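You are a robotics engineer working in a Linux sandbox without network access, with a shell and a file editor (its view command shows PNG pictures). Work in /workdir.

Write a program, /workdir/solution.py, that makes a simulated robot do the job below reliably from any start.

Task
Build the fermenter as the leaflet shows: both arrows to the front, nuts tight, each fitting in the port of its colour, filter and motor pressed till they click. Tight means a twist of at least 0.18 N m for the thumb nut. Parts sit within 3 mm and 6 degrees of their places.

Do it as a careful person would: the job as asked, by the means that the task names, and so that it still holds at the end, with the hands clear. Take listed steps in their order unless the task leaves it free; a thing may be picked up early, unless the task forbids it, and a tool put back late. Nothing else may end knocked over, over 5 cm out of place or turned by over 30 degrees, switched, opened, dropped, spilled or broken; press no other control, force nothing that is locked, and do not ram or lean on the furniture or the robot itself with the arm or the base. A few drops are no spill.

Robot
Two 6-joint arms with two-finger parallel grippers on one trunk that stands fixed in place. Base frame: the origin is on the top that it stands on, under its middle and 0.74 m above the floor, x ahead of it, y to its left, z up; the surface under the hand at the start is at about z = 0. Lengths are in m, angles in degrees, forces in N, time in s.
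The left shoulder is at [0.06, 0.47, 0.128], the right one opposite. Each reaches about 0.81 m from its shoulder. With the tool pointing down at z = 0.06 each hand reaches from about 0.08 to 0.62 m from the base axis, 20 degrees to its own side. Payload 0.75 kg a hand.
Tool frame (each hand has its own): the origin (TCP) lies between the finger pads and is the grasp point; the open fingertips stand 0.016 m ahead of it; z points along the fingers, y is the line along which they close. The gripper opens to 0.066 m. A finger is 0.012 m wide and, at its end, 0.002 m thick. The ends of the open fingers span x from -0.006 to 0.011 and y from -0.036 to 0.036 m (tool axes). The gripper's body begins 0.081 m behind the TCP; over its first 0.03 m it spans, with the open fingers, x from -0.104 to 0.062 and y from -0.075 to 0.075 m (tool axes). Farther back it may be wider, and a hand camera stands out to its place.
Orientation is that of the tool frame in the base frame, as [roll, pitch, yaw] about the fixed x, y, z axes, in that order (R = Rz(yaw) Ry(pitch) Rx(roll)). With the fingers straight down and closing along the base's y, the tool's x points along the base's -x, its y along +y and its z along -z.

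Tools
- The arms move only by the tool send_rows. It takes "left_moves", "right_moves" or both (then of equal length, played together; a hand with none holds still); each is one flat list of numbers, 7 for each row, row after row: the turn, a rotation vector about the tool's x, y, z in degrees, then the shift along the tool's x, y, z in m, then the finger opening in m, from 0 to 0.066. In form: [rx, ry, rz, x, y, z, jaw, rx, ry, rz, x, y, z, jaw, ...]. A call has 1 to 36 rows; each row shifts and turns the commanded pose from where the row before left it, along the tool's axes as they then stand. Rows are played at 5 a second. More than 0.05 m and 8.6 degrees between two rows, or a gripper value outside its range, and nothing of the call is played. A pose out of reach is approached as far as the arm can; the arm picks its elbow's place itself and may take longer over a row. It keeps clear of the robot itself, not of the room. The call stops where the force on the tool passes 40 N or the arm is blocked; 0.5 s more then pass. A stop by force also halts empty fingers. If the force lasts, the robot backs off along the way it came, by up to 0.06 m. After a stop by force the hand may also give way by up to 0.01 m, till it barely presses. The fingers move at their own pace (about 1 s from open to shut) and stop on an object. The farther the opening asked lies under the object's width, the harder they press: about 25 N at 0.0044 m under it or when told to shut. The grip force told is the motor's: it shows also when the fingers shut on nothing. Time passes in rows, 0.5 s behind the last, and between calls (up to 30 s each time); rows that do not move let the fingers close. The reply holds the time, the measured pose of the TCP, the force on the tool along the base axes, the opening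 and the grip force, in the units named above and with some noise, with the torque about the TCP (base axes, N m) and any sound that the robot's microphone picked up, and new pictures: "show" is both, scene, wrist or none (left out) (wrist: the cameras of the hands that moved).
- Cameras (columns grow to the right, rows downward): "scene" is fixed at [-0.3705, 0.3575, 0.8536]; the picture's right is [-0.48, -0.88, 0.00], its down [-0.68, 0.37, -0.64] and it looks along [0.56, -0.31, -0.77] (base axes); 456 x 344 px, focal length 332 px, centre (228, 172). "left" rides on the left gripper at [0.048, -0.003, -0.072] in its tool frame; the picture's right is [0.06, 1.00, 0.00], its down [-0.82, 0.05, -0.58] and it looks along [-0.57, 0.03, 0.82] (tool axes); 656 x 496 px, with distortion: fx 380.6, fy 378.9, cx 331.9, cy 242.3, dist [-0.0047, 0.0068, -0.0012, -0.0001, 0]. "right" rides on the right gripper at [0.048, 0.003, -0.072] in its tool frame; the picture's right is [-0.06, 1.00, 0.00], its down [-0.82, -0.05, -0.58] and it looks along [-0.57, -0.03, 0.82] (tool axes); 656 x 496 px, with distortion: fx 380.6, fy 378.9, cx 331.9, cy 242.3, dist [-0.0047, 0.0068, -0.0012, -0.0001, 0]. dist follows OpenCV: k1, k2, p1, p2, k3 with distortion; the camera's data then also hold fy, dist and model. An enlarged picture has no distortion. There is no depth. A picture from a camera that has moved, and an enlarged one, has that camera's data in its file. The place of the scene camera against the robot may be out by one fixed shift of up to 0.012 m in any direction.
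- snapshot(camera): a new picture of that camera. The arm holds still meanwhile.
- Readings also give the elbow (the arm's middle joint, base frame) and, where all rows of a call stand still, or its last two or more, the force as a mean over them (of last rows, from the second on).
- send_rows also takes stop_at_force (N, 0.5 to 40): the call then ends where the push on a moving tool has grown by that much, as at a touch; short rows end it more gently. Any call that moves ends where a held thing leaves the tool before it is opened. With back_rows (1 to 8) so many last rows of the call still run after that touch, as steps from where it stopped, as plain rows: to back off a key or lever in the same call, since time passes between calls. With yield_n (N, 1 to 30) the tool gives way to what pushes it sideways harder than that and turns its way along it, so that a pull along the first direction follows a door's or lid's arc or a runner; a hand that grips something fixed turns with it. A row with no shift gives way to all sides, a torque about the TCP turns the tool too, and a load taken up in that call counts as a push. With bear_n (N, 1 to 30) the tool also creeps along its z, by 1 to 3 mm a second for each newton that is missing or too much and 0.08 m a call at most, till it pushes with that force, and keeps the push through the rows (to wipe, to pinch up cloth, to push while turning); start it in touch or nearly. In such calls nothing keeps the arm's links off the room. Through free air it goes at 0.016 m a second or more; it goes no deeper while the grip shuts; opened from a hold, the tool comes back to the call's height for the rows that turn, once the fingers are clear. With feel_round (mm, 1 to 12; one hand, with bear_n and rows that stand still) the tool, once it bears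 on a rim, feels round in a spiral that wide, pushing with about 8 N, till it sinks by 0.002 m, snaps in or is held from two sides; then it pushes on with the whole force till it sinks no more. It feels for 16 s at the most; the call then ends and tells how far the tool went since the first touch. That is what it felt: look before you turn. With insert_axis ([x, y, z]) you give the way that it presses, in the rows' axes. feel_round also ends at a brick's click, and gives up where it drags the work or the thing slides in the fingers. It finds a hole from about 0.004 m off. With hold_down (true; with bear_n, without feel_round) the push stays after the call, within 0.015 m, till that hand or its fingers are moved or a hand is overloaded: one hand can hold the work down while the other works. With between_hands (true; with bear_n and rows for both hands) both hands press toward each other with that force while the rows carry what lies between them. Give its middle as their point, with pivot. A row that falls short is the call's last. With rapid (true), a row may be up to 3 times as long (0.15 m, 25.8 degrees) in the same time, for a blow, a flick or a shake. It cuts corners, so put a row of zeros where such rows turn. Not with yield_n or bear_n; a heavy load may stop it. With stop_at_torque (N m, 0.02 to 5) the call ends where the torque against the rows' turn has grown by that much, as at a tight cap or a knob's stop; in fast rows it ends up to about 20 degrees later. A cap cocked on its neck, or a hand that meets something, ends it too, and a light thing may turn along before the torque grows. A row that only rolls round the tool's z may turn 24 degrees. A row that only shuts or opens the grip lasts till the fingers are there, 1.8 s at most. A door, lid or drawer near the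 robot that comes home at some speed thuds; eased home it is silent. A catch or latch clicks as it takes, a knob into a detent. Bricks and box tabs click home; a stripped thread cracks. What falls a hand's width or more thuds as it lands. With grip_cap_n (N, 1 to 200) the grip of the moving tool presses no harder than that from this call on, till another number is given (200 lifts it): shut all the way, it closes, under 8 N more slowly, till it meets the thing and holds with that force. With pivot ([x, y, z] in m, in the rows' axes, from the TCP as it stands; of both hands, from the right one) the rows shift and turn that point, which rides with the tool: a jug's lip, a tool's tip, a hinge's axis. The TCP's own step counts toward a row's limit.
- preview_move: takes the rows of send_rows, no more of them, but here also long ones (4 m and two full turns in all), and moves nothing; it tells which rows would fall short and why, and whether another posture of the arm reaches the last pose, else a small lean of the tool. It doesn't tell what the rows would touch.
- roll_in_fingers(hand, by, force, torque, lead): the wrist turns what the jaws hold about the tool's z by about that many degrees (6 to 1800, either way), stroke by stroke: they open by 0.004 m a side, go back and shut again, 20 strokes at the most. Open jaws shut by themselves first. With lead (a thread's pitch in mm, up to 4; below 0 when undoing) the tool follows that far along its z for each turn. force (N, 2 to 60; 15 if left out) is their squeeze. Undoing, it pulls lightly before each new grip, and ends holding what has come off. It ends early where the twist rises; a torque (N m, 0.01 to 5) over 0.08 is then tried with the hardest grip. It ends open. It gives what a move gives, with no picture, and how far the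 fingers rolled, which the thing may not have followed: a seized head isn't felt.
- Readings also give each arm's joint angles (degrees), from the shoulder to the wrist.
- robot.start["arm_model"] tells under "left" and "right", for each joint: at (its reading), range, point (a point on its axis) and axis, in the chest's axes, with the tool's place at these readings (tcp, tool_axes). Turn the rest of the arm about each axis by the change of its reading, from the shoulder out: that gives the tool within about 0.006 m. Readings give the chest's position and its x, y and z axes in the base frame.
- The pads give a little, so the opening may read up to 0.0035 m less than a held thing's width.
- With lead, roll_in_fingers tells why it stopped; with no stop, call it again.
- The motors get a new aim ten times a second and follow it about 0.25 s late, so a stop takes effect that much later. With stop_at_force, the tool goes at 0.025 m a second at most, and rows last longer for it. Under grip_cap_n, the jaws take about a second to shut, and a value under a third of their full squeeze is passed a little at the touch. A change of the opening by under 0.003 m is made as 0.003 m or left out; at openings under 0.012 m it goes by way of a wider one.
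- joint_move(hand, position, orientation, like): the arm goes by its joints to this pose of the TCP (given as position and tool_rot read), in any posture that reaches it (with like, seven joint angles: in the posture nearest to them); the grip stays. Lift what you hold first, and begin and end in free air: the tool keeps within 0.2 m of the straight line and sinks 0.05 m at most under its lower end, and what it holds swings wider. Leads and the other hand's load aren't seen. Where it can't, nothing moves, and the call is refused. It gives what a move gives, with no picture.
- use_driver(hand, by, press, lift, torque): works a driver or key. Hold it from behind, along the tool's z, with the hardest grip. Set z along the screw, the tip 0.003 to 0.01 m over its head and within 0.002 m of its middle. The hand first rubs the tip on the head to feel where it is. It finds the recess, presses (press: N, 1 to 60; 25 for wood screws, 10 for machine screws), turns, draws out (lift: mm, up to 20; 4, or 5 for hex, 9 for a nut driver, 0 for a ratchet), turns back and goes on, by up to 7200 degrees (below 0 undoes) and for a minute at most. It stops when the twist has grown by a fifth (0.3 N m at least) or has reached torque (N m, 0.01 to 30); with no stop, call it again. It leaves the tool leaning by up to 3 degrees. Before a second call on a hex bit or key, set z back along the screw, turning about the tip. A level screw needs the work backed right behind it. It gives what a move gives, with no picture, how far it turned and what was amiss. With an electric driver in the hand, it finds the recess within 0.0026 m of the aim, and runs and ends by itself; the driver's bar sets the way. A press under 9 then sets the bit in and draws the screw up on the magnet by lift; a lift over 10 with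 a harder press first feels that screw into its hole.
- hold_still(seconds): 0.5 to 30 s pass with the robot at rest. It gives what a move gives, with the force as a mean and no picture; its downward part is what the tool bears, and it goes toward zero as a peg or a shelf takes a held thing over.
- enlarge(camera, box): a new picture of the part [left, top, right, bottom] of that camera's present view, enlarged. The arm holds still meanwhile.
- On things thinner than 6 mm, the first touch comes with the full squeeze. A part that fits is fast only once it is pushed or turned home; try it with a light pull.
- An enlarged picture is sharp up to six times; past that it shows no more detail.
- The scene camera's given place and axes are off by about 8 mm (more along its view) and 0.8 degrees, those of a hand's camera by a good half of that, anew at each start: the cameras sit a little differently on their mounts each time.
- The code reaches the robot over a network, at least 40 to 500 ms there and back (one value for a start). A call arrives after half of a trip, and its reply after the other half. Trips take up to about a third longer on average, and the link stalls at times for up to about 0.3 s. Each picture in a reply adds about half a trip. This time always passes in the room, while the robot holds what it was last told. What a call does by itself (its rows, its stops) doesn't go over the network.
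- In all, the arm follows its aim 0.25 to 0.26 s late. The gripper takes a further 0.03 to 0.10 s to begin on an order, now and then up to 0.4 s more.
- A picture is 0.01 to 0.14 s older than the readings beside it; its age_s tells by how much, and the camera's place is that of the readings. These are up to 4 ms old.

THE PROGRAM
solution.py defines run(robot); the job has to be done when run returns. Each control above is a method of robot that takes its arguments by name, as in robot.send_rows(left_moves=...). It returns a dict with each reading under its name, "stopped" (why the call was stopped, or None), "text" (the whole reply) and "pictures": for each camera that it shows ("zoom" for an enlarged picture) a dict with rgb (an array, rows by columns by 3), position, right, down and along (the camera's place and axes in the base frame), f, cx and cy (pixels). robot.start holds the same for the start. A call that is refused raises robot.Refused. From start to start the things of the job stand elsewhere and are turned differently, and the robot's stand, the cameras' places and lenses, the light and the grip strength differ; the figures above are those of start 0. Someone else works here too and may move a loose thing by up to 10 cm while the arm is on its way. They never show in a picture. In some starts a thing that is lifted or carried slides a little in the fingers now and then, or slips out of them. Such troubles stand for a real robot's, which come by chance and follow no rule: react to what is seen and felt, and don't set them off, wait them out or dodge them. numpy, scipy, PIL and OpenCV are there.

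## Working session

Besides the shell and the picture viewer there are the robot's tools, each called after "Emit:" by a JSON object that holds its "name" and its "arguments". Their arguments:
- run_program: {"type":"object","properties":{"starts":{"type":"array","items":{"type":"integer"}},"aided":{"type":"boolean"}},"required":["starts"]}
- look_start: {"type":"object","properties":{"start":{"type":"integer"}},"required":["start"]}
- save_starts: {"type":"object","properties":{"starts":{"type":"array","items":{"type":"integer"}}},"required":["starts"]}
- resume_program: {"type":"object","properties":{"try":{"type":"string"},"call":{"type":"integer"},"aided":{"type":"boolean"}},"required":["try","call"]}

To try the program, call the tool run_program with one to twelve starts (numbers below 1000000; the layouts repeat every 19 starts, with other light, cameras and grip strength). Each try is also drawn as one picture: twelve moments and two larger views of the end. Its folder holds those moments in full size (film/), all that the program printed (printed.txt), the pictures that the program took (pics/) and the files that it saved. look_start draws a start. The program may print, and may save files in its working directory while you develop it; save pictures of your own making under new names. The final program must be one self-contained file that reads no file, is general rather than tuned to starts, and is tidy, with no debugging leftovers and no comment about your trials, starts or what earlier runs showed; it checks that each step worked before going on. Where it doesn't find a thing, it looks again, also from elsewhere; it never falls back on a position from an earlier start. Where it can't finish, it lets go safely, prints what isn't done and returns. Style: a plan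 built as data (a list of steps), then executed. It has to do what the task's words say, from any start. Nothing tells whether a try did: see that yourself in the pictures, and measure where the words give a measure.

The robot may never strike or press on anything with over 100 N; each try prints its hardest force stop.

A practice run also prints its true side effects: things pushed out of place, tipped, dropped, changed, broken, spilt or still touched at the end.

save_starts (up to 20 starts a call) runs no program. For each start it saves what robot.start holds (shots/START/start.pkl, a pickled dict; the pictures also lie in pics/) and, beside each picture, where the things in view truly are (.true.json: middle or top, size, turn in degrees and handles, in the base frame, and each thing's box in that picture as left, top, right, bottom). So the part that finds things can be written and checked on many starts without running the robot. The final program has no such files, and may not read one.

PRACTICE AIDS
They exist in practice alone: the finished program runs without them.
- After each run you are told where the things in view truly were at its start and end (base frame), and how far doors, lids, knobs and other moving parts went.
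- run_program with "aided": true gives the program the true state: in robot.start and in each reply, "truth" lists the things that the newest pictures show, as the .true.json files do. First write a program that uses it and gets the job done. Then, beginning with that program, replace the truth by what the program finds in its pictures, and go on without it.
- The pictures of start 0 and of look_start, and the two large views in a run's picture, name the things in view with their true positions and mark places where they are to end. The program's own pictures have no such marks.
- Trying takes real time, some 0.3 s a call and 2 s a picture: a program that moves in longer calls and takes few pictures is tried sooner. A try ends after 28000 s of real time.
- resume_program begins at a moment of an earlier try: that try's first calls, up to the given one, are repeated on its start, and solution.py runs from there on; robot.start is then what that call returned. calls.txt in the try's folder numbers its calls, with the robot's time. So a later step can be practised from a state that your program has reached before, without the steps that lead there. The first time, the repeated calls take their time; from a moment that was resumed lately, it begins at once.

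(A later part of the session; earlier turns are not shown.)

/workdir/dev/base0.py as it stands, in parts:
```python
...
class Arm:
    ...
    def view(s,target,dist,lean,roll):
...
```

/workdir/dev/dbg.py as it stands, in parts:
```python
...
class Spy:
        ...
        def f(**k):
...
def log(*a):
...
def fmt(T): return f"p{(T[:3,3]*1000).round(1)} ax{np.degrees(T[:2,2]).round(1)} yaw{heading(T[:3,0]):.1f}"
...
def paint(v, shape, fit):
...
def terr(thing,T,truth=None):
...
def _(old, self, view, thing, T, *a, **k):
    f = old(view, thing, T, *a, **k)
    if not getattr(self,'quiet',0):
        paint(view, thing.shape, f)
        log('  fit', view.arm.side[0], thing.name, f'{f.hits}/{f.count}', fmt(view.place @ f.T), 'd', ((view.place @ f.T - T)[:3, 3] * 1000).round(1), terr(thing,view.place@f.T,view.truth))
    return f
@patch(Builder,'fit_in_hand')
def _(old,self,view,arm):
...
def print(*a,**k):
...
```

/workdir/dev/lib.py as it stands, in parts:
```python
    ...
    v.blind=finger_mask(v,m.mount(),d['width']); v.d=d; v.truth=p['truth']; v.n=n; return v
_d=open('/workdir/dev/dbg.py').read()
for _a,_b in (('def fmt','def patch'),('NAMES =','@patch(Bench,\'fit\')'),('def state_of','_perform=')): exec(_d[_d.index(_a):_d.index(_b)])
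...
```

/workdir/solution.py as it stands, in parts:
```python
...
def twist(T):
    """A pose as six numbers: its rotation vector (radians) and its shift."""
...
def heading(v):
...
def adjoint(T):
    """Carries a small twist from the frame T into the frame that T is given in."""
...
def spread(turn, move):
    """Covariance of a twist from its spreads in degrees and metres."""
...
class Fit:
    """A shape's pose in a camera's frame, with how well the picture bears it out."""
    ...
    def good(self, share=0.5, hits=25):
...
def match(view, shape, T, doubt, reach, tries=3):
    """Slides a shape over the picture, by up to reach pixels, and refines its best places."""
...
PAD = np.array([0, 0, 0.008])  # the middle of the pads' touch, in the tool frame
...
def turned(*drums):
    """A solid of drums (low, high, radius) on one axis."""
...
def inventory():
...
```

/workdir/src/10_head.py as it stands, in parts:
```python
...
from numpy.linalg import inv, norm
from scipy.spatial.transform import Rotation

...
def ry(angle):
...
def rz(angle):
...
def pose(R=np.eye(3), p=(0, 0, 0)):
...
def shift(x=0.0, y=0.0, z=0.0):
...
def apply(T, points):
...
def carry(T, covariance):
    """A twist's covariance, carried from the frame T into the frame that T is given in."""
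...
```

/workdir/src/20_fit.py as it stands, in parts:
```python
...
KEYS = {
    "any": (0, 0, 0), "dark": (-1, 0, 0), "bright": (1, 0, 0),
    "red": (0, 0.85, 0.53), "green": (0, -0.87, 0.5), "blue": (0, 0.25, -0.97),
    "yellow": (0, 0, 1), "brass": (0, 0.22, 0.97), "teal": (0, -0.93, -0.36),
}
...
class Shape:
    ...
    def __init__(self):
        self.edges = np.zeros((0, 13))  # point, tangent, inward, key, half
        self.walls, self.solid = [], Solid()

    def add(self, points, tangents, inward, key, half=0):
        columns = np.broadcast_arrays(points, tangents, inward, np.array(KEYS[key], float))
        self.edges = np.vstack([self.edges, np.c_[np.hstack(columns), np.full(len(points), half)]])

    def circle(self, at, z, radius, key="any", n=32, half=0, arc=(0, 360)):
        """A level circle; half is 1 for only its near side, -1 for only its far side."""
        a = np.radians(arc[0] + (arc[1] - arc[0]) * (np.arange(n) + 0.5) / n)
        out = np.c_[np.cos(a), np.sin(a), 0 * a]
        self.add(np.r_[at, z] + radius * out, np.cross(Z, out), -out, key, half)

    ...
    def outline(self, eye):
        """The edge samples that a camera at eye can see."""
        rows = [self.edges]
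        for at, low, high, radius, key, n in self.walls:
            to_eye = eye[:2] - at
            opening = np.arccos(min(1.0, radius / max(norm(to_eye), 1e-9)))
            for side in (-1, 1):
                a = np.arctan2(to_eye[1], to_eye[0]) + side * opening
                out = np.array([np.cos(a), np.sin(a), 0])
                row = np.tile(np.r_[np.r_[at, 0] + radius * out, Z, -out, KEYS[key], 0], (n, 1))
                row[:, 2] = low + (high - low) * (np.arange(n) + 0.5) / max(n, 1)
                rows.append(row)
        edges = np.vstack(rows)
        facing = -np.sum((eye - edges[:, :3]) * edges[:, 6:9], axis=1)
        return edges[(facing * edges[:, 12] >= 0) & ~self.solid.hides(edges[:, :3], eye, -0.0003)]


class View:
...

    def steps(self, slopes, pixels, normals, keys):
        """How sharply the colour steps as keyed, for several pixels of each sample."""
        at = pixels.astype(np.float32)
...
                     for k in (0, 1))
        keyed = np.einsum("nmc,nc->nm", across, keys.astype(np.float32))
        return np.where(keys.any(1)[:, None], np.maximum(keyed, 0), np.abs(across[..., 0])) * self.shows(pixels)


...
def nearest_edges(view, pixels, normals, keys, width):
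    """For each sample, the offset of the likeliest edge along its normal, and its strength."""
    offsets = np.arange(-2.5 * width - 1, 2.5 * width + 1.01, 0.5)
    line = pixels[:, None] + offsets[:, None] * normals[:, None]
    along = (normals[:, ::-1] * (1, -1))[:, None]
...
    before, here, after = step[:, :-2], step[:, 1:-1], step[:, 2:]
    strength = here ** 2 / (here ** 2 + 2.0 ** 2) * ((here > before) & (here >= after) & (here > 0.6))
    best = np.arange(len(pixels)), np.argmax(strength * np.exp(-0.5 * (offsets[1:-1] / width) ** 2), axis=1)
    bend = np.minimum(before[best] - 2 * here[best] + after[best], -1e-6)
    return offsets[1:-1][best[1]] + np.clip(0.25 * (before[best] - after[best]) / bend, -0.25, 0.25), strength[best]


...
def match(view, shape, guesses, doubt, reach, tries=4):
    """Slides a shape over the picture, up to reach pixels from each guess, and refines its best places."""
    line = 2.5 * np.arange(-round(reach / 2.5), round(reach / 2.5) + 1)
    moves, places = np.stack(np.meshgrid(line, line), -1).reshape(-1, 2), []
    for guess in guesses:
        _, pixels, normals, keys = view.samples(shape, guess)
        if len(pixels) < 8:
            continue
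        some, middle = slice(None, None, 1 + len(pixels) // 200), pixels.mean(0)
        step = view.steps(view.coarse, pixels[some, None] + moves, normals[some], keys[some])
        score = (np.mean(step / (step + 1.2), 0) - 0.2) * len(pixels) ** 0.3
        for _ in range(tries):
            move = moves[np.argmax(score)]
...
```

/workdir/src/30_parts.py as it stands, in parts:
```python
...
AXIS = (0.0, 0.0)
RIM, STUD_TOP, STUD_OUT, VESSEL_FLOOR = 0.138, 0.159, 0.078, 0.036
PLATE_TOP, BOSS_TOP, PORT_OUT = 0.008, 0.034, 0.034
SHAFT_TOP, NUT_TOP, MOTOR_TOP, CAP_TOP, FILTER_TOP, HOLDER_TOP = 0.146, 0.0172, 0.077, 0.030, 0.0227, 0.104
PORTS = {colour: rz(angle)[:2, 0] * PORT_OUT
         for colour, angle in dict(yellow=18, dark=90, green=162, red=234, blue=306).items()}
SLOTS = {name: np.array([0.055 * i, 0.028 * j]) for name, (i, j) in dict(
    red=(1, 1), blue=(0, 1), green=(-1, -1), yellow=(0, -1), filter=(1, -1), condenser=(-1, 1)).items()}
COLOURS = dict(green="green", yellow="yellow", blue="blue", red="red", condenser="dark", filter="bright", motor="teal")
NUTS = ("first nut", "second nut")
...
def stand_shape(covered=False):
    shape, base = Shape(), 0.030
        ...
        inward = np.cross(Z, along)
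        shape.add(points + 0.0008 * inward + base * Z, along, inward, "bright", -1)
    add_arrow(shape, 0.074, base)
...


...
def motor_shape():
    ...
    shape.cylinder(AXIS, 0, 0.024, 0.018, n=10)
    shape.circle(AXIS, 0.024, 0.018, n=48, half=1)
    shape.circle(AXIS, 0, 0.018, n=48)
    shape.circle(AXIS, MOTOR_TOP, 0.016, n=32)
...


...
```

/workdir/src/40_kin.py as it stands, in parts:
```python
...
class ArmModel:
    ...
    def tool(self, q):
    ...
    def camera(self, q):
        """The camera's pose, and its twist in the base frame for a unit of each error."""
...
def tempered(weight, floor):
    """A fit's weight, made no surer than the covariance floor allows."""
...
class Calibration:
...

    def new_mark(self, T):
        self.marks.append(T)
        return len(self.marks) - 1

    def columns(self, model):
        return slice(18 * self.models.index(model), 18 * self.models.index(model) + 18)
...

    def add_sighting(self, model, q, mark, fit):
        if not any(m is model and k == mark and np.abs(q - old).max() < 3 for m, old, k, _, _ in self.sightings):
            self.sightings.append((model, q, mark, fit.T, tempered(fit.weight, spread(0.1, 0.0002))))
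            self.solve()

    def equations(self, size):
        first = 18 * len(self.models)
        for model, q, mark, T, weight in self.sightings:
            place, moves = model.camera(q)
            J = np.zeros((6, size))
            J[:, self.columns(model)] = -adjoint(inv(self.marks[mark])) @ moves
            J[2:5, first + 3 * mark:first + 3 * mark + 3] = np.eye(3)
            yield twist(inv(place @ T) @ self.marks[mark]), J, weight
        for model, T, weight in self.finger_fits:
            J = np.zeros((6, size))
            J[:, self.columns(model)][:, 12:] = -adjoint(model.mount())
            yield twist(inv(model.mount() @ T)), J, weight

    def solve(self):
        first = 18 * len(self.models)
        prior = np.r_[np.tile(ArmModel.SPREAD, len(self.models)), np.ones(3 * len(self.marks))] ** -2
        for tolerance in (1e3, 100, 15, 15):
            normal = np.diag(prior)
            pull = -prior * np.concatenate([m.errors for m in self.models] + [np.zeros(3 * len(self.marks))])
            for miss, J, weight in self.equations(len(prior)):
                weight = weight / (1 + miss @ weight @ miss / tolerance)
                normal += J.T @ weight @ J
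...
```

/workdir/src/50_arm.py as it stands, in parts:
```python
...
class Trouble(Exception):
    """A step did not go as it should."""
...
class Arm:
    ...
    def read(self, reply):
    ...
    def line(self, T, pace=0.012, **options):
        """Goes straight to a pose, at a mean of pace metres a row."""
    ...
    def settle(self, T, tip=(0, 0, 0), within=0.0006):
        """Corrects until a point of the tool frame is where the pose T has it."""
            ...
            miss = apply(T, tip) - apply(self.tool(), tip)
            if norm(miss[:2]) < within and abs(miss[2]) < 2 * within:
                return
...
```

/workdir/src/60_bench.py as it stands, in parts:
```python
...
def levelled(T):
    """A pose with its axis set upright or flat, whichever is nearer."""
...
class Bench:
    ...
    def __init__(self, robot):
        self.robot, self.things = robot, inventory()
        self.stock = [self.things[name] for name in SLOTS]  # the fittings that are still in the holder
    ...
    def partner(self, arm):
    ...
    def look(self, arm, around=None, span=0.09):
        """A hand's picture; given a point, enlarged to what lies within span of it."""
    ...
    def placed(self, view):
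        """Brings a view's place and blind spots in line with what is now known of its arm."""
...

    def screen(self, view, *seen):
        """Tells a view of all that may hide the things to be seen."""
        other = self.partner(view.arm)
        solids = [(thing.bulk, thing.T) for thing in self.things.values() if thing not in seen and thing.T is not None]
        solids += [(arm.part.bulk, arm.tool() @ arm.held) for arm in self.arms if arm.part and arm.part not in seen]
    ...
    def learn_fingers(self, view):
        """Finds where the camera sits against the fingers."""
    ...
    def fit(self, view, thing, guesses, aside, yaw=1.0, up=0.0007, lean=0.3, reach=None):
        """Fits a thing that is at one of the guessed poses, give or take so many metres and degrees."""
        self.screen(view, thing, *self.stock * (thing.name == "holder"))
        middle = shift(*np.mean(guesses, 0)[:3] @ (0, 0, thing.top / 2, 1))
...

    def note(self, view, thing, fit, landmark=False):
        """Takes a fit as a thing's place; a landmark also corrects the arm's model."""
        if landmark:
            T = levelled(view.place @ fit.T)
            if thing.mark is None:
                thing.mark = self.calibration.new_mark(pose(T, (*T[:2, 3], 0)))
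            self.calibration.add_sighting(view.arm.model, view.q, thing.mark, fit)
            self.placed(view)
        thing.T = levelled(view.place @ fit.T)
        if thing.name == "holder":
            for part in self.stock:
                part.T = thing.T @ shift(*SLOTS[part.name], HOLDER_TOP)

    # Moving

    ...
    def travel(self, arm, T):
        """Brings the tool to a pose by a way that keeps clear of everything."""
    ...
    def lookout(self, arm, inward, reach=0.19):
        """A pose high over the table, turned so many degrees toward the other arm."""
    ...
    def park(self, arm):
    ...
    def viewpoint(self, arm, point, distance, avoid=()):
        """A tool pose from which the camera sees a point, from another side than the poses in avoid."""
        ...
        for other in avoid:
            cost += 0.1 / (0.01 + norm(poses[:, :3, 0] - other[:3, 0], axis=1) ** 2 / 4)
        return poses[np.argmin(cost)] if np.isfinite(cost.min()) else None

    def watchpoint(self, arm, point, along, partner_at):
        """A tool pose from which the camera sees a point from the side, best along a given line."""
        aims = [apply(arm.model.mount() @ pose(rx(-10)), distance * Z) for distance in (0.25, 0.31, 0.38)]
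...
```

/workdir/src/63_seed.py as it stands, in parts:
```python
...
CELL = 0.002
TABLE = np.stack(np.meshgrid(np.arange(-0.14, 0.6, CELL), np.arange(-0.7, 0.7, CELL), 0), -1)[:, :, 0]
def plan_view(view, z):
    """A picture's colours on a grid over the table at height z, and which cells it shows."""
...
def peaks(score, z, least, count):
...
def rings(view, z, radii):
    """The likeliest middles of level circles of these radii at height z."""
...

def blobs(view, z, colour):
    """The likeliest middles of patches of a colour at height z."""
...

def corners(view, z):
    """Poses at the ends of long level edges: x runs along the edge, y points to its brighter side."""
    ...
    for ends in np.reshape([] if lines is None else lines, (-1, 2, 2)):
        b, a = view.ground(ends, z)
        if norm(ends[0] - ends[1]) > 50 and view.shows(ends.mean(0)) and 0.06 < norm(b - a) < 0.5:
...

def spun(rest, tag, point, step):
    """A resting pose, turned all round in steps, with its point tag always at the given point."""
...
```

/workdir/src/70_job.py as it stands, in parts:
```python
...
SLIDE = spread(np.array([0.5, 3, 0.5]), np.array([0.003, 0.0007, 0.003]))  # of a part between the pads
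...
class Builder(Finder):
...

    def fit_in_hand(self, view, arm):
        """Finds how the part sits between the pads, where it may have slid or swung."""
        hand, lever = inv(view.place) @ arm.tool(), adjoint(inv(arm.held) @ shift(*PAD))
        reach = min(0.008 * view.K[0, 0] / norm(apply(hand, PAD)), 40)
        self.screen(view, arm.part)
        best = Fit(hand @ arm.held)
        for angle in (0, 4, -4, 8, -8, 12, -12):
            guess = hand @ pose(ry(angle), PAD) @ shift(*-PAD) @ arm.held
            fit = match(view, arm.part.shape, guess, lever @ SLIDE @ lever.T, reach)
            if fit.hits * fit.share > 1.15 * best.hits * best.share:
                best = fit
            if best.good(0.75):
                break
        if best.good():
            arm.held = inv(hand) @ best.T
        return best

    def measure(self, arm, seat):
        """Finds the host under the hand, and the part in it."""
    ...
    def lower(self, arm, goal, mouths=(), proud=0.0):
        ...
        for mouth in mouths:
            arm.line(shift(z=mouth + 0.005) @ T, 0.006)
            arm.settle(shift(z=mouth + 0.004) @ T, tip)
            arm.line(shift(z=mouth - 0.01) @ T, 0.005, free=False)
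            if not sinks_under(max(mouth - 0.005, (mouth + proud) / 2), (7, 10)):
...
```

```bash
cd /workdir && python - <<'EOF'
s=open('src/20_fit.py').read()
s=s.replace("np.zeros((0, 13))  # point, tangent, inward, key, half","np.zeros((0, 15))  # point, tangent, way into the keyed face, key, side from which it shows")
s=s.replace('''    def add(self, points, tangents, inward, key, half=0):
        columns = np.broadcast_arrays(points, tangents, inward, np.array(KEYS[key], float))
        self.edges = np.vstack([self.edges, np.c_[np.hstack(columns), np.full(len(points), half)]])

    def circle(self, at, z, radius, key="any", n=32, half=0, arc=(0, 360)):''','''    def add(self, points, tangents, inward, key, side=(0, 0, 0)):
        self.edges = np.vstack([self.edges, np.hstack(np.broadcast_arrays(points, tangents, inward, KEYS[key], side))])

    def circle(self, at, z, radius, key="any", n=32, half=0, arc=(0, 360), inward=None):''')
s=s.replace("np.cross(Z, out), -out, key, half)","np.cross(Z, out), -out if inward is None else inward, key, half * out)")
s=s.replace("KEYS[key], 0], (n, 1))","KEYS[key], 0, 0, 0], (n, 1))")
s=s.replace('''        facing = -np.sum((eye - edges[:, :3]) * edges[:, 6:9], axis=1)
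        return edges[(facing * edges[:, 12] >= 0) &''','''        facing = np.sum((eye - edges[:, :3]) * edges[:, 12:], axis=1) >= 0
        return edges[facing &''')
s=s.replace('''    def steps(self, slopes, pixels, normals, keys):
        """How sharply the colour steps as keyed, for several pixels of each sample."""
        at = pixels.astype(np.float32)
        across = sum(cv2.remap(slopes[k], at, None, cv2.INTER_LINEAR) * normals[:, k, None, None].astype(np.float32)
                     for k in (0, 1))
''','''    def steps(self, slopes, pixels, normals, keys, stretch):
        """How sharply the colour steps as keyed along a stretch of edge, for several pixels of each sample."""
        along, across = (normals[:, ::-1] * (1, -1))[:, None], 0
        for offset in stretch:
            at = (pixels + offset * along).astype(np.float32)
            for slope, share in zip(slopes, normals.T.astype(np.float32) / len(stretch)):
                across += cv2.remap(slope, at, None, cv2.INTER_LINEAR) * share[:, None, None]
''')
s=s.replace('''    along = (normals[:, ::-1] * (1, -1))[:, None]
    step = sum(view.steps(view.fine, line + k * along, normals, keys) for k in (-1.2, 0, 1.2)) / 3
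''','''    step = view.steps(view.fine, line, normals, keys, (-3, -1.5, 0, 1.5, 3))
''')
s=s.replace("normals[some], keys[some])","normals[some], keys[some], (-2, 2))")
open('src/20_fit.py','w').write(s)

s=open('src/30_parts.py').read()
s=s.replace('along, inward, "bright", -1)','along, inward, "bright", inward)')
s=s.replace('''    shape.circle(AXIS, 0.024, 0.018, n=48, half=1)
''','''    shape.circle(AXIS, 0.024, 0.018, "teal", 64, half=1, inward=Z)
''')
open('src/30_parts.py','w').write(s)

s=open('src/63_seed.py').read()
a=s.index('def blobs'); b=s.index('def corners')
s=s[:a]+s[b:]
s=s.replace("b, a = view.ground","a, b = view.ground")
a=s.index('def spun')
s=s[:a]+'''def spun(rest, tag, point, yaws):
    """A resting pose at each yaw, with its point tag always over the given point."""
    return np.array([pose(rz(yaw), point * (1, 1, 0)) @ shift(*-apply(rest, tag)[:2]) @ rest for yaw in yaws])


def by_colour(view, rest, tags, yaws=range(0, 360, 6)):
    """Groups of poses that bring most of a resting thing's tags (colour: point) onto patches of their colours."""
    z = np.mean(apply(rest, list(tags.values()))[:, 2])
    lab, shown = plan_view(view, z)
    tint, patches = lab - np.median(view.lab[~view.blind][::50], axis=0), []
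    for colour in tags:
        key = np.float32(KEYS[colour])
        along = tint @ key
        purity = np.maximum(along - norm((tint - along[..., None] * key)[..., 1:], axis=-1), 0) * shown
        patches.append(cv2.GaussianBlur(purity, (0, 0), 4) - cv2.blur(purity, (41, 41)))
    for tag, patch in zip(tags.values(), patches):
        for point in filter(view.sees, peaks(patch, z, 2, 8)):
            poses = spun(rest, tag, point, yaws)
            cells = [((poses @ (*other, 1))[:, 1::-1] - TABLE[0, 0, 1::-1]).T / CELL for other in tags.values()]
            agreeing = sum(map_coordinates(other, at, order=0) > 2 for other, at in zip(patches, cells))
            if agreeing.max() > len(tags) / 2:
                yield poses[agreeing == agreeing.max()]


def guesses(view, thing, stock):
    """Groups of poses that a thing may have, going by one feature of a picture each."""
    name = thing.name
    if name == "leaflet":
        poses = [end @ shift(x, 0.1, -0.007) for ends in corners(view, 0.007) for end, x in zip(ends, (0.21, -0.21))]
        return [poses] if poses else []
    if name == "stand":
        return [spun(pose(), RIM * Z, point, range(0, 180, 6)) for point in rings(view, RIM, (0.06, 0.049))]
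    if name == "shaft":
        return [[shift(*point[:2])] for point in rings(view, 0.004, (0.047, 0.040))]
    if name == "holder":
        return by_colour(view, pose(), {COLOURS[part.name]: (*SLOTS[part.name], HOLDER_TOP + 0.02) for part in stock})
    if name == "plate":
        return by_colour(view, pose(), {colour: (*at, PLATE_TOP) for colour, at in PORTS.items() if colour != "dark"})
    if name in NUTS:
        return by_colour(view, pose(), {"brass": 0.012 * Z}, [0])
    return by_colour(view, pose(ry(90), thing.radius * Z), {COLOURS[name]: 0.05 * Z})

'''
open('src/63_seed.py','w').write(s)
s=open('src/10_head.py').read()
s=s.replace("from scipy.spatial","from scipy.ndimage import map_coordinates\nfrom scipy.spatial")
open('src/10_head.py','w').write(s)
EOF
(python dev/f1.py 021_start2,021_start4,021_start18 stand,holder,leaflet,shaft,motor > /tmp/a.txt &  python dev/f1.py 021_start5,021_start8,021_start10 stand,plate,leaflet,shaft,motor > /tmp/b.txt; wait; cat /tmp/a.txt /tmp/b.txt)
```

```text
021_start2 ['0.80', '0.79']
  stand     - - 179:0.74 179:0.76 - - 249:0.73 47:0.64 5.2s
  holder    - - - - 302:0.91 371:0.83 289:0.83 - 4.5s
  leaflet   89:1.00 204:0.90 106:0.95 -(41:0.59) -(29:0.83) 99:0.96 -(53:1.00) -(24:0.89) 0.8s
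  shaft     46:0.43 72:0.91(55:0.41) 133:0.89 81:0.98 - - 50:0.38 - 1.7s
  motor     - -(70:0.42) 103:0.76 100:0.77 - 92:0.63 114:0.69(74:0.45) 127:0.79 1.7s
021_start4 ['0.80', '0.73']
  stand     - - 232:0.73 -(104:0.72) - - 215:0.68 - 4.0s
  holder    - - - - 295:0.90 412:0.91 298:0.83 - 4.2s
  leaflet   89:1.00 204:0.89 122:0.98 -(28:0.72) -(19:0.86) 170:0.93 153:0.91 -(34:0.48) 0.9s
  shaft     72:0.42 137:0.83 -(50:0.45) -(74:0.48) - -(35:0.40) - -(69:0.45) 1.7s
  motor     - -(68:0.40) 116:0.75 105:0.64 - 88:0.65 -(82:0.58) 138:0.79 1.9s
021_start18 ['0.82', '0.76']
  stand     - - 231:0.75 105:0.62 - - 258:0.76 - 4.2s
  holder    - - - - 307:0.84 315:0.85 274:0.90 - 4.1s
  leaflet   145:0.90 214:0.82 67:0.86 -(25:1.00) -(12:1.00) 112:0.93 100:0.94 -(20:1.00) 1.0s
  shaft     39:0.44 123:0.81 107:0.70(54:0.49) 52:0.83(66:0.43) - -(48:0.43) -(59:0.41) -(56:0.49) 1.7s
  motor     - - 82:0.49 94:0.56 - 112:0.72 128:0.86 128:0.78(28:0.49) 1.9s
021_start5 ['0.80', '0.84']
  stand     - - 211:0.63 - - - 125:0.39 - 4.9s
  plate     - - 384:0.98 412:0.99 - - - - 3.0s
  leaflet   180:0.86 192:0.87 -(32:0.97) -(31:0.84) -(39:0.71) -(40:0.60) -(79:0.71) -(18:1.00) 0.9s
  shaft     105:0.72 111:0.64 92:0.55(61:0.40) -(71:0.47) - - -(47:0.42) -(75:0.49) 1.7s
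  motor     - -(51:0.46) - - - 141:0.83 137:0.80 135:0.78 1.5s
021_start8 ['0.80', '0.81']
  stand     - - 281:0.83 169:0.77 - - 185:0.60 105:0.50 4.2s
  plate     - 234:0.96 394:0.98 452:0.97 - - 344:0.93 369:0.89 3.0s
  leaflet   119:0.80 197:0.82 87:0.75 -(29:1.00) -(75:0.77) -(16:1.00) 53:0.85 -(19:0.90) 0.9s
  shaft     133:0.94(43:0.40) 93:0.93 91:0.56 99:0.73 - - 38:0.34(58:0.52) -(71:0.46) 1.6s
  motor     - - -(51:0.72) - - 112:0.90 120:0.73 142:0.86 1.6s
021_start10 ['0.78', '0.81']
  stand     - - 228:0.68 - - - 177:0.54 112:0.46 4.6s
  plate     - 326:0.78 407:0.88 419:0.90 - - 362:0.88 375:0.87 3.6s
  leaflet   177:0.91 198:0.90 33:0.61 -(33:0.63) -(69:0.79) -(46:0.96) 78:0.78 -(21:1.00) 0.9s
  shaft     56:0.54 109:0.68 96:0.96 122:0.95 - - 46:0.41(66:0.43) 76:0.61(70:0.46) 1.8s
  motor     - - 137:0.75 132:0.75 - 134:0.81 142:0.87 127:0.72 1.4s
```

```bash
cd /workdir && cat > src/65_find.py <<'EOF'

class Finder(Bench):
    """Finds the things on the table, and calibrates the arms on them."""

    SWEEPS = [(0.19, (15, 45, 75, 100)), (0.31, (85, 60, 35, 10)), (0.15, (-25, 20, 65, 110))]  # reach and turns

    def sweep(self, arm, reach, turns):
        self.park(self.partner(arm))
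        for inward in turns:
            self.travel(arm, self.lookout(arm, inward, reach))
            yield self.look(arm)

    def spot(self, view, thing):
        """Searches a whole picture for a thing."""
        self.screen(self.placed(view), thing)
        fits = [self.fit(view, thing, poses, 0.006, 6, reach=6) for poses in guesses(view, thing, self.stock)]
        best = max(fits, key=lambda fit: fit.merit, default=Fit(pose()))
        if thing.name == "stand" and best.good():
            both_ways = [self.fit(view, thing, [view.place @ best.T @ pose(rz(yaw))], 0.001, reach=1) for yaw in (0, 180)]
            best = max(both_ways, key=lambda fit: fit.merit)
        return best

    def locate(self, views, thing, landmark=False):
        """Notes a thing from the view that shows it best; tells whether any does."""
        view, fit = max(((view, self.spot(view, thing)) for view in views), key=lambda pair: pair[1].merit)
        found = fit.good(0.6, 110 if landmark or thing.name == "leaflet" else 45)
        if found:
            self.note(view, thing, fit, landmark)
        return found

    def sight_landmark(self, arm, thing):
        """Looks at a thing from two sides, which tells the arm's errors."""
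        self.park(self.partner(arm))
        used, sightings = [], 0
        while sightings < 2 and len(used) < 4:
            used.append(self.viewpoint(arm, apply(thing.T, 0.7 * thing.top * Z), 0.2 + 0.5 * thing.top, used))
            self.travel(arm, used[-1])
            sightings += self.locate([self.look(arm)], thing, landmark=True)
        if not sightings:
            thing.T = None
            raise Trouble(f"the {thing.name} is not where it seemed to be")

    def survey(self):
        """Finds every thing, and what is wrong with the arms' readings."""
        landmarks = [self.things[name] for name in ("plate", "holder", "stand")]
        others = [thing for thing in self.things.values() if thing not in landmarks + self.stock]
        for reach, turns in self.SWEEPS:
            views = []
            for arm in self.arms:
                views += self.sweep(arm, reach, turns)
                self.learn_fingers(views[-2])
                for thing in landmarks:
                    self.locate(views[-len(turns):], thing, landmark=True)
            for thing in others:
                if thing.T is None:
                    self.locate(views, thing)
            missing = [thing.name for thing in landmarks + others if thing.T is None]
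            if not missing:
                break
        if set(missing) - {"leaflet"}:
            raise Trouble("not found: " + ", ".join(missing))
        (left, right), (plate, holder, stand) = self.arms, landmarks
        for arm, thing in ((right, stand), (right, holder), (left, plate), (left, stand)):
            self.sight_landmark(arm, thing)

    def find(self, thing):
        for reach, turns in self.SWEEPS:
            for arm in self.arms:
                if any(self.locate([view], thing) for view in self.sweep(arm, reach, turns)):
                    return
        raise Trouble(f"the {thing.name} is nowhere to be seen")

EOF
python - <<'EOF'
s=open('src/40_kin.py').read()
s=s.replace('''    def new_mark(self, T):
        self.marks.append(T)
        return len(self.marks) - 1

''','')
a=s.index('    def add_sighting'); b=s.index('        for model, T, weight in self.finger_fits')
s=s[:a]+'''    def add_sighting(self, model, q, mark, fit):
        """Takes in a fit of a thing; gives the thing's mark, a new one if it has none or has been moved."""
        weight = tempered(fit.weight, spread(0.1, 0.0002))
        if mark is not None:
            miss, J, _ = self.equation(model, q, mark, fit.T, weight)
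            if miss @ weight @ inv(np.eye(6) + J @ self.covariance @ J.T @ weight) @ miss > 60:
                mark = None
        if mark is None:
            mark, T = len(self.marks), model.camera(q)[0] @ fit.T
            self.marks.append(pose(rz(heading(T[:, 0])), (*T[:2, 3], 0)))
        self.sightings.append((model, q, mark, fit.T, weight))
        self.solve()
        return mark

    def equation(self, model, q, mark, T, weight):
        """How far a sighting misses its mark, and how that changes with each unknown."""
        first, (place, moves) = 18 * len(self.models), model.camera(q)
        J = np.zeros((6, first + 3 * len(self.marks)))
        J[:, self.columns(model)] = -adjoint(inv(self.marks[mark])) @ moves
        J[2:5, first + 3 * mark:first + 3 * mark + 3] = np.eye(3)
        return twist(inv(place @ T) @ self.marks[mark]), J, weight

    def equations(self, size):
        for sighting in self.sightings:
            yield self.equation(*sighting)
'''+s[b:]
open('src/40_kin.py','w').write(s)

s=open('src/60_bench.py').read()
a=s.index('    def note('); b=s.index('    # Moving')
s=s[:a]+'''    def note(self, view, thing, fit, landmark=False):
        """Takes a fit as a thing's place; a landmark also corrects the arms, and so all that they have seen."""
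        self.last_seen[thing] = view.arm.model, view.q, fit.T
        if landmark:
            thing.mark = self.calibration.add_sighting(view.arm.model, view.q, thing.mark, fit)
        for other, (model, q, T) in self.last_seen.items():
            if other is thing or landmark and other.T is not None:
                other.T = levelled(model.camera(q)[0] @ T)
                for part in self.stock if other.name == "holder" else ():
                    part.T = other.T @ shift(*SLOTS[part.name], HOLDER_TOP)

'''+s[b:]
s=s.replace("self.robot, self.things = robot, inventory()","self.robot, self.things, self.last_seen = robot, inventory(), {}")
s=s.replace('''    def screen(self, view, *seen):
        """Tells a view of all that may hide the things to be seen."""
        other = self.partner(view.arm)
''','''    def screen(self, view, wanted):
        """Tells a view of all that may hide a wanted thing."""
        other, seen = self.partner(view.arm), [wanted] + self.stock * (wanted.name == "holder")
''').replace('self.screen(view, thing, *self.stock * (thing.name == "holder"))','self.screen(view, thing)')
s=s.replace('''            cost += 0.1 / (0.01 + norm(poses[:, :3, 0] - other[:3, 0], axis=1) ** 2 / 4)
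        return poses[np.argmin(cost)] if np.isfinite(cost.min()) else None
''','''            cost += 0.1 / (0.01 + norm(poses[:, :3, 0] - other[:3, 0], axis=1) ** 2 / 4)
        if np.isinf(cost.min()):
            raise Trouble(f"the {arm.side} hand has no place to look from")
        return poses[np.argmin(cost)]
''')
open('src/60_bench.py','w').write(s)

s=open('src/70_job.py').read()
import re
s=re.sub(r"self\.fit\(view, (\w+), ([\w.]+),",r"self.fit(view, \1, [\2],",s)
a=s.index('    def fit_in_hand'); b=s.index('    def measure')
s=s[:a]+'''    def fit_in_hand(self, view, arm):
        """Finds how the part sits between the pads, where it may have slid, swung or turned."""
        pads, held = inv(view.place) @ arm.tool() @ shift(*PAD), shift(*-PAD) @ arm.held
        reach = min(0.008 * view.K[0, 0] / norm(pads[:3, 3]), 40)
        doubt = carry(pads, SLIDE) + carry(pads @ held, spread(3 * Z, 0))
        yaws = range(-18, 19, 6) if arm.part.name == "plate" else [0]
        self.screen(view, arm.part)
        fit = match(view, arm.part.shape, [pads @ held], doubt, reach)
        if not fit.good(0.75):
            swung = [pads @ pose(ry(angle)) @ held @ pose(rz(yaw)) for angle in range(-15, 16, 3) for yaw in yaws]
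            other = match(view, arm.part.shape, swung, doubt, reach)
            fit = other if other.merit > 1.3 * fit.merit else fit
        if fit.good():
            arm.held = shift(*PAD) @ inv(pads) @ fit.T
        return fit

'''+s[b:]
s=s.replace('''            arm.line(shift(z=mouth + 0.005) @ T, 0.006)
            arm.settle(shift(z=mouth + 0.004) @ T, tip)
''','''            arm.line(shift(z=mouth + 0.007) @ T, 0.006)
            arm.settle(shift(z=mouth + 0.006) @ T, tip)
''')
open('src/70_job.py','w').write(s)
s=open('src/50_arm.py').read()
s=s.replace("abs(miss[2]) < 2 * within","abs(miss[2]) < 0.002")
open('src/50_arm.py','w').write(s)
s=open('dev/dbg.py').read()
s=s.replace("((view.place @ f.T - T)[:3, 3]","((view.place @ f.T - T[0])[:3, 3]")
s=s.replace("@patch(Builder,'fit_in_hand')","""@patch(Finder,'spot')
def _(old,self,view,thing):
    self.quiet=1; f=old(view,thing); self.quiet=0
    if f.good(0.55,40): paint(view,thing.shape,f)
    self.spots=getattr(self,'spots','')+f' {view.n}:{f.hits}/{f.count}'*(f.hits>0); return f
@patch(Finder,'locate')
def _(old,self,views,thing,*a,**k):
    self.spots=''; r=old(views,thing,*a,**k)
    log('  locate',thing.name,self.spots,*((fmt(thing.T),'mark',thing.mark,terr(thing,thing.T,[t for v in views for t in v.truth or []])) if r else ('NO',))); return r
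@patch(Builder,'fit_in_hand')""")
open('dev/dbg.py','w').write(s)
EOF
cat src/*.py dev/dbg.py > solution.py
```

```text
(no output)
```

Emit:
{"name": "run_program", "arguments": {"starts": [1,5], "aided": true}}

```text
start 1: the program ran to its end; ended at 1090 s after 593 calls; force stops 0; side effects: none; picture: runs/022_start1/film.png
truly, at the start (base frame, m): stirrer shaft middle [0.278, 0.176, 0.073], turned -12.0 degrees; head plate middle [0.06, 0.198, 0.017], turned 100.0 degrees; acidity probe middle [0.247, -0.389, 0.082], turned -84.0 degrees; oxygen probe middle [0.241, -0.335, 0.082], turned -84.0 degrees; temperature probe middle [0.186, -0.341, 0.084], turned -84.0 degrees; air pipe middle [0.18, -0.286, 0.079], turned -84.0 degrees; condenser middle [0.235, -0.28, 0.131], turned -84.0 degrees; thumb nut middle [0.15, 0.347, 0.009], turned -88.0 degrees; thumb nut middle [0.18, 0.295, 0.009], turned 129.0 degrees; air filter middle [0.192, -0.395, 0.122], turned 96.0 degrees; stirrer motor middle [0.035, -0.254, 0.018], turned 71.0 degrees; reagent jar cap middle [0.548, 0.56, 0.098], turned -75.0 degrees; probe holder middle [0.213, -0.338, 0.057], turned -84.0 degrees; reagent jar middle [0.548, 0.56, 0.052], turned -75.0 degrees; glass slide carton middle [0.548, -0.63, 0.014], turned -83.0 degrees; leaflet middle [0.491, 0.164, 0.133], turned -85.0 degrees
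truly, at the end (base frame, m): stirrer shaft middle [0.168, -0.05, 0.109], turned -42.0 degrees; head plate middle [0.167, -0.049, 0.155], turned -90.0 degrees; acidity probe middle [0.14, -0.029, 0.124], turned 19.0 degrees; oxygen probe middle [0.139, -0.069, 0.124], turned -120.0 degrees; temperature probe middle [0.178, -0.08, 0.126], turned -38.0 degrees; air pipe middle [0.178, -0.016, 0.121], turned -61.0 degrees; condenser middle [0.202, -0.049, 0.173], turned -86.0 degrees; thumb nut middle [0.168, 0.028, 0.154], turned 179.0 degrees; thumb nut middle [0.168, -0.128, 0.155], turned -12.0 degrees; air filter middle [0.178, -0.016, 0.194], turned 180.0 degrees; stirrer motor middle [0.167, -0.049, 0.204], turned -152.0 degrees; probe holder middle [0.213, -0.338, 0.057], turned -84.0 degrees; reagent jar cap middle [0.548, 0.56, 0.098], turned -75.0 degrees; reagent jar middle [0.548, 0.56, 0.052], turned -75.0 degrees
The fermenter is built.

start 5: the program ran to its end; ended at 860 s after 394 calls; force stops 0; side effects: none; picture: runs/022_start5/film.png
truly, at the start (base frame, m): stirrer shaft middle [0.19, 0.284, 0.073], turned -65.0 degrees; head plate middle [0.018, 0.277, 0.017], turned -114.0 degrees; acidity probe middle [0.332, -0.281, 0.082], turned -72.0 degrees; oxygen probe middle [0.314, -0.229, 0.082], turned -72.0 degrees; temperature probe middle [0.261, -0.247, 0.084], turned -72.0 degrees; air pipe middle [0.244, -0.195, 0.079], turned -72.0 degrees; condenser middle [0.297, -0.177, 0.131], turned -72.0 degrees; thumb nut middle [0.184, 0.4, 0.009], turned 147.0 degrees; thumb nut middle [0.24, 0.378, 0.009], turned 77.0 degrees; air filter middle [0.279, -0.299, 0.122], turned 108.0 degrees; stirrer motor middle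 [0.096, -0.184, 0.018], turned 106.0 degrees; probe holder middle [0.288, -0.238, 0.057], turned -72.0 degrees; fermenter stand middle [0.168, 0.05, 0.079], turned -90.0 degrees; leaflet middle [0.452, 0.331, 0.133], turned -76.0 degrees
truly, at the end (base frame, m): stirrer shaft middle [0.167, 0.05, 0.109], turned -94.0 degrees; head plate middle [0.167, 0.051, 0.155], turned -90.0 degrees; acidity probe middle [0.332, -0.281, 0.082], turned -72.0 degrees; oxygen probe middle [0.14, 0.031, 0.124], turned -46.0 degrees; temperature probe middle [0.177, 0.019, 0.126], turned -40.0 degrees; air pipe middle [0.244, -0.195, 0.079], turned -72.0 degrees; condenser middle [0.297, -0.177, 0.131], turned -72.0 degrees; thumb nut middle [0.168, -0.028, 0.155], turned 121.0 degrees; thumb nut middle [0.168, 0.128, 0.154], turned -26.0 degrees; air filter middle [0.279, -0.299, 0.122], turned 108.0 degrees; stirrer motor middle [0.096, -0.184, 0.018], turned 106.0 degrees; leaflet middle [0.452, 0.331, 0.133], turned -76.0 degrees; probe holder middle [0.288, -0.238, 0.057], turned -72.0 degrees; glass slide carton middle [0.548, -0.53, 0.014], turned -83.0 degrees
place first nut: the first nut is not where it was
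place red: no grip suits the red
place red: no grip suits the red
place red: no grip suits the red
place red: no grip suits the red
place red: no grip suits the red
Not done: place red, place green, place condenser, place filter, click filter, place motor, click motor
```

```bash
cd /workdir && cat > dev/brief.py <<'EOF'
import sys,re,glob
def brief(path):
    out=[];cur=''
    for l in open(path):
        w=l.split()
        if len(w)<2 or not w[0].isdigit(): cur+='\n'+l.rstrip(); continue
        k=w[1]; e=re.search(r'ERR\[(.*?)\]',l); e='('+','.join(f'{float(x):.0f}'.replace('-0','0') for x in e[1].split())+')' if e else ''
        h=re.search(r'(\d+)/(\d+)',l)
        if k in('STEP','END'): out.append(cur); cur=w[0]+' '+' '.join(x for x in w[2:] if '=' not in x)+':'
        elif k=='fit': cur+=f' {w[2]}.{w[3][:3]} {h[0]}{e}'
        elif k=='hand':
            d=[float(x) for x in re.search(r'\[(.*?)\]',l)[1].split()]
            cur+=f' {w[2]}.HAND {h[0]}{e}'+(str([round(x) for x in d]).replace(' ','') if max(map(abs,d))>1.9 else '')
        elif k=='way': cur+=' '+'/'.join([w[-5],w[-4][0],w[-2]])
        elif k=='locate' and 'survey' not in cur: cur+=' loc'+(e or ('+' if 'NO' not in l else '-'))
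        elif k=='locate' and 'NO' not in l: cur+=f' {w[2][:3]}{e}'
        elif k=='fol': cur+='.'
        elif k in('pre','press'): cur+='p'
        elif k=='roll': cur+='R' if float(w[2])>10 else ' '+w[6][1:]
        elif k=='lowered': cur+='IN' if w[2]=='True' else f'JAM@{w[0]}'
        elif k=='!!': cur+=' !'+('tq' if 'torque grew' in l else w[0]+' '.join(w[3:])[:70])
        elif k=='PRINT': cur+=f' <<{w[0]} '+l.split('PRINT')[1].split(':')[-1].strip()[:70]+'>>'
    return out[1:]+[cur]
for p in sys.argv[1].split(','):
    for d in sorted(glob.glob(f'/workdir/runs/{p}'+('' if 'start' in p else '*'))):
        print('==',d.split('/')[-1],open(d+'/log.txt').read().strip().split('\n')[-1][-40:])
        for l in brief(d+'/log.txt'):
            if len(sys.argv)<3 or re.search(sys.argv[2],l): print(l[:int(sys.argv[3]) if len(sys.argv)>3 else 420])
EOF
python dev/brief.py 022
```

```text
== 022_start1 593 END t=1090 real=1241
0 survey None: pla(3,10,0) sta(33,10,0) pla(6,3,-1) hol(10,0,0) sta(7,2,0) lea(10,3,-2) sha(7,2,0) mot(7,-4,-3) fir(4,3,-1) sec(6,2,-1) sta(6,1,0) sta(5,0,0) hol(5,1,0) hol(5,1,0) pla(6,1,0) pla(6,1,0) sta(4,1,0) sta(5,1,0)
37 place shaft: 5.6/l/-20 l.sha 74/82(5,1,0) l.sha 62/72(4,1,0) l.sta 0/0(5,1,0) l.HAND 34/50(4,0,0)..........pIN l.sha 16/25(5,0,0)
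64 place plate: 6.2/l/-10 l.pla 396/401(4,1,0) l.pla 318/332(4,1,0) l.sta 0/0(5,1,0) l.HAND 160/187(5,1,1)......pIN l.pla 273/292(5,1,1)
94 place first nut: 5.2/l/10 l.fir 65/80(3,1,0) l.fir 50/79(3,1,0) l.pla 218/232(5,1,1) l.HAND 38/54(4,0,0)...ppJAM@111 l.pla 223/237(5,1,1) l.HAND 38/54(4,1,0).........pIN l.fir 66/81(4,1,-1)
128 tighten first nut: l.fir 58/82(4,0,0)RRRRRRR !tqR .05 .06 .08 .07 .07 .12 .09 .05 .07 .10 .14 .16 .17 .21 .16 .18 !tqR .28 .22 .29 .33 .33 .39 l.fir 63/81(4,0,1)
235 place second nut: 11.1/l/30 l.sec 62/81(4,1,0) l.sec 71/73(4,1,0) l.pla 104/121(4,1,1) l.HAND 39/55(4,1,1)[0,-7,0,-2,0,-1].....pp.pIN l.sec 71/76(5,1,0)
259 tighten second nut: r.sec 74/82(4,1,0)RRRRRRR !tqR .03 .03 .06 .13 .15 .17 .16 .14 .23 .15 .15 .21 .20 .20 .19 .21 !tqR .28 .23 .22 .22 .22 .26 .26 .27 .26 .32 .29 .27 .30 .36 .32 .34 r.sec 68/82(4,1,0)
381 place yellow: 4.2/r/0 r.hol 342/388(5,1,0) r.yel 40/40(4,0,0) r.hol 298/321(5,1,0) r.yel 40/40(4,1,0) r.pla 171/186(4,1,0) l.pla 306/323(4,1,0) l.HAND 80/83(4,1,0)...........pIN l.pla 324/341(4,1,0) l.yel 21/23(5,0,0)
411 place blue: 4.6/r/0 r.hol 174/200(5,1,0) r.blu 40/40(5,1,-1) r.hol 166/175(5,2,0) r.blu 40/40(5,1,-1) r.pla 166/190(4,1,0) l.pla 318/327(5,1,0) l.HAND 73/86(4,0,-1).....ppIN l.pla 294/298(5,1,0) l.blu 24/34(4,-1,-1)
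439 place red: 4.7/r/0 r.hol 145/151(5,2,0) r.red 39/39(5,0,-1) r.hol 85/87(5,1,0) r.red 41/41(5,0,-1) r.pla 136/152(4,1,0) l.pla 290/299(5,0,0) l.HAND 81/88(4,1,0)....ppIN l.pla 243/256(5,0,0) l.red 26/34(2,-1,-1)
465 place green: 5.2/r/0 r.hol 164/201(5,1,0) r.gre 39/39(4,1,0) r.hol 145/164(5,1,0) r.gre 38/40(4,1,0) r.pla 132/143(5,1,0) l.pla 222/243(4,1,0) l.HAND 79/90(4,1,0)......pIN l.pla 169/189(4,0,0) l.gre 31/35(5,0,0)
490 place condenser: 3.5/r/0 r.hol 70/110(5,1,-1) r.con 33/48(5,1,-1) r.hol 68/103(5,1,0) r.con 32/48(5,1,-1) r.pla 92/100(4,1,0) l.pla 150/160(5,1,0) l.HAND 51/52(3,1,0)......pIN l.pla 139/154(5,1,0) l.con 36/40(5,-1,0)
514 place filter: 4.0/r/0 r.hol 98/152(4,1,0) r.fil 63/65(4,0,0) r.hol 109/142(4,1,0) r.fil 64/65(4,0,0) r.pla 101/107(4,1,0) l.pla 127/129(5,0,0) l.HAND 13/15(4,1,0) r.HAND 11/40(6,-5,-1)[0,15,-1,6,0,2]...pIN l.pla 123/129(5,0,0) l.fil 77/81(5,2,1)
535 click filter:ppp !546['heard: snap']p l.pla 158/171(5,0,0) l.fil 60/70(3,1,1)
549 place motor: 25.1/r/50 r.mot 136/159(3,-3,-2) r.mot 140/157(4,0,-1) r.pla 106/114(4,1,0) l.pla 139/148(4,1,0) l.HAND 59/94(4,1,-1)....pIN l.pla 140/147(4,1,0) l.mot 86/116(4,0,0)
576 click motor:pppp !588['heard: snap']p l.pla 165/173(4,1,0) l.mot 90/154(4,1,0)
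591 stand_back None: <<593 The fermenter is built.>>
593 :
== 022_start5 394 END t=860 real=931
0 survey None: pla(18,20,0) sta(22,5,0) hol(8,-2,0) sta(13,2,0) lea(14,6,-1) sha(8,1,-1) mot(13,1,0) fir(-156,-164,-2) sec(7,1,0) sta(13,3,0) sta(13,1,0) hol(13,1,0) hol(13,1,0) pla(10,-1,0) pla(12,-1,0) sta(12,0,0) sta(13,0,0)
35 place shaft: 3.7/l/0 l.sha 122/153(12,0,-1) l.sha 102/129(12,0,0) l.sta 46/53(13,0,0) l.HAND 72/90(13,-1,-1)....ppIN l.sha 18/27(13,0,2)
56 place plate: 3.7/l/0 l.pla 364/372(12,-1,0) l.pla 311/332(13,-1,0) l.sta 0/0(13,0,0) l.HAND 196/228(13,0,0)[0,-5,13,-1,0,0]..........pIN l.pla 369/384(12,0,0)
85 place first nut: 5.2/l/0 l.fir 2/82(-153,-167,-3) <<87 the first nut is not where it was>> loc(11,-1,0) 4.4/l/0 l.fir 73/83(11,0,0) l.fir 65/82(11,0,1) l.pla 136/144(13,0,0) l.HAND 40/53(12,0,0)...pIN l.fir 71/83(12,0,0)
112 tighten first nut: l.fir 63/82(12,0,0)RRRRRRR !tqR .15 .17 .15 .10 0.04 .01 .08 .11 .16 .24 .29 .24 .25 .27 .29 .31 l.fir 64/82(12,0,1)
189 place second nut: 6.2/l/0 l.sec 74/83(11,0,0) l.sec 66/82(11,1,1) l.pla 42/46(13,0,0) l.HAND 44/56(13,1,0).......pIN l.sec 73/82(13,0,-1)
212 tighten second nut: r.sec 75/82(12,0,0)RRRRRRR !tqR .04 .14 .06 .10 .17 .17 .15 .18 .15 .18 .23 .20 .17 .16 .21 .22 !tqR .07 .21 .23 .20 .22 .21 .23 .30 .26 .25 .23 .29 .28 .30 .28 .33 r.sec 64/82(13,0,1)
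331 place yellow: 5.1/r/-10 r.hol 349/392(12,-1,0) r.yel 36/36(13,-1,0) r.hol 326/360(12,-1,0) r.yel 35/35(13,-1,0) r.pla 263/285(12,0,1) l.pla 326/341(12,0,-1) l.HAND 74/78(13,0,0).....pIN l.pla 306/324(12,0,-1) l.yel 33/36(14,-1,0)
357 place blue: 5.9/r/-10 r.hol 226/257(13,0,0) r.blu 36/36(13,0,-1) r.hol 204/221(12,-1,0) r.blu 35/35(13,-1,-1) r.pla 228/253(13,0,1) l.pla 304/329(12,0,-1) l.HAND 76/84(13,0,1)...........ppIN l.pla 249/279(12,0,-1) l.blu 35/38(12,-1,1)
390 place red: inf/l/70 <<390 no grip suits the red>> inf/l/70 <<392 no grip suits the red>> inf/l/70 <<392 no grip suits the red>> inf/l/70 <<392 no grip suits the red>> inf/l/70 <<392 no grip suits the red>>
392 stand_back None: <<394 place red, place green, place condenser, place filter, click filter, p>>
394 :
```

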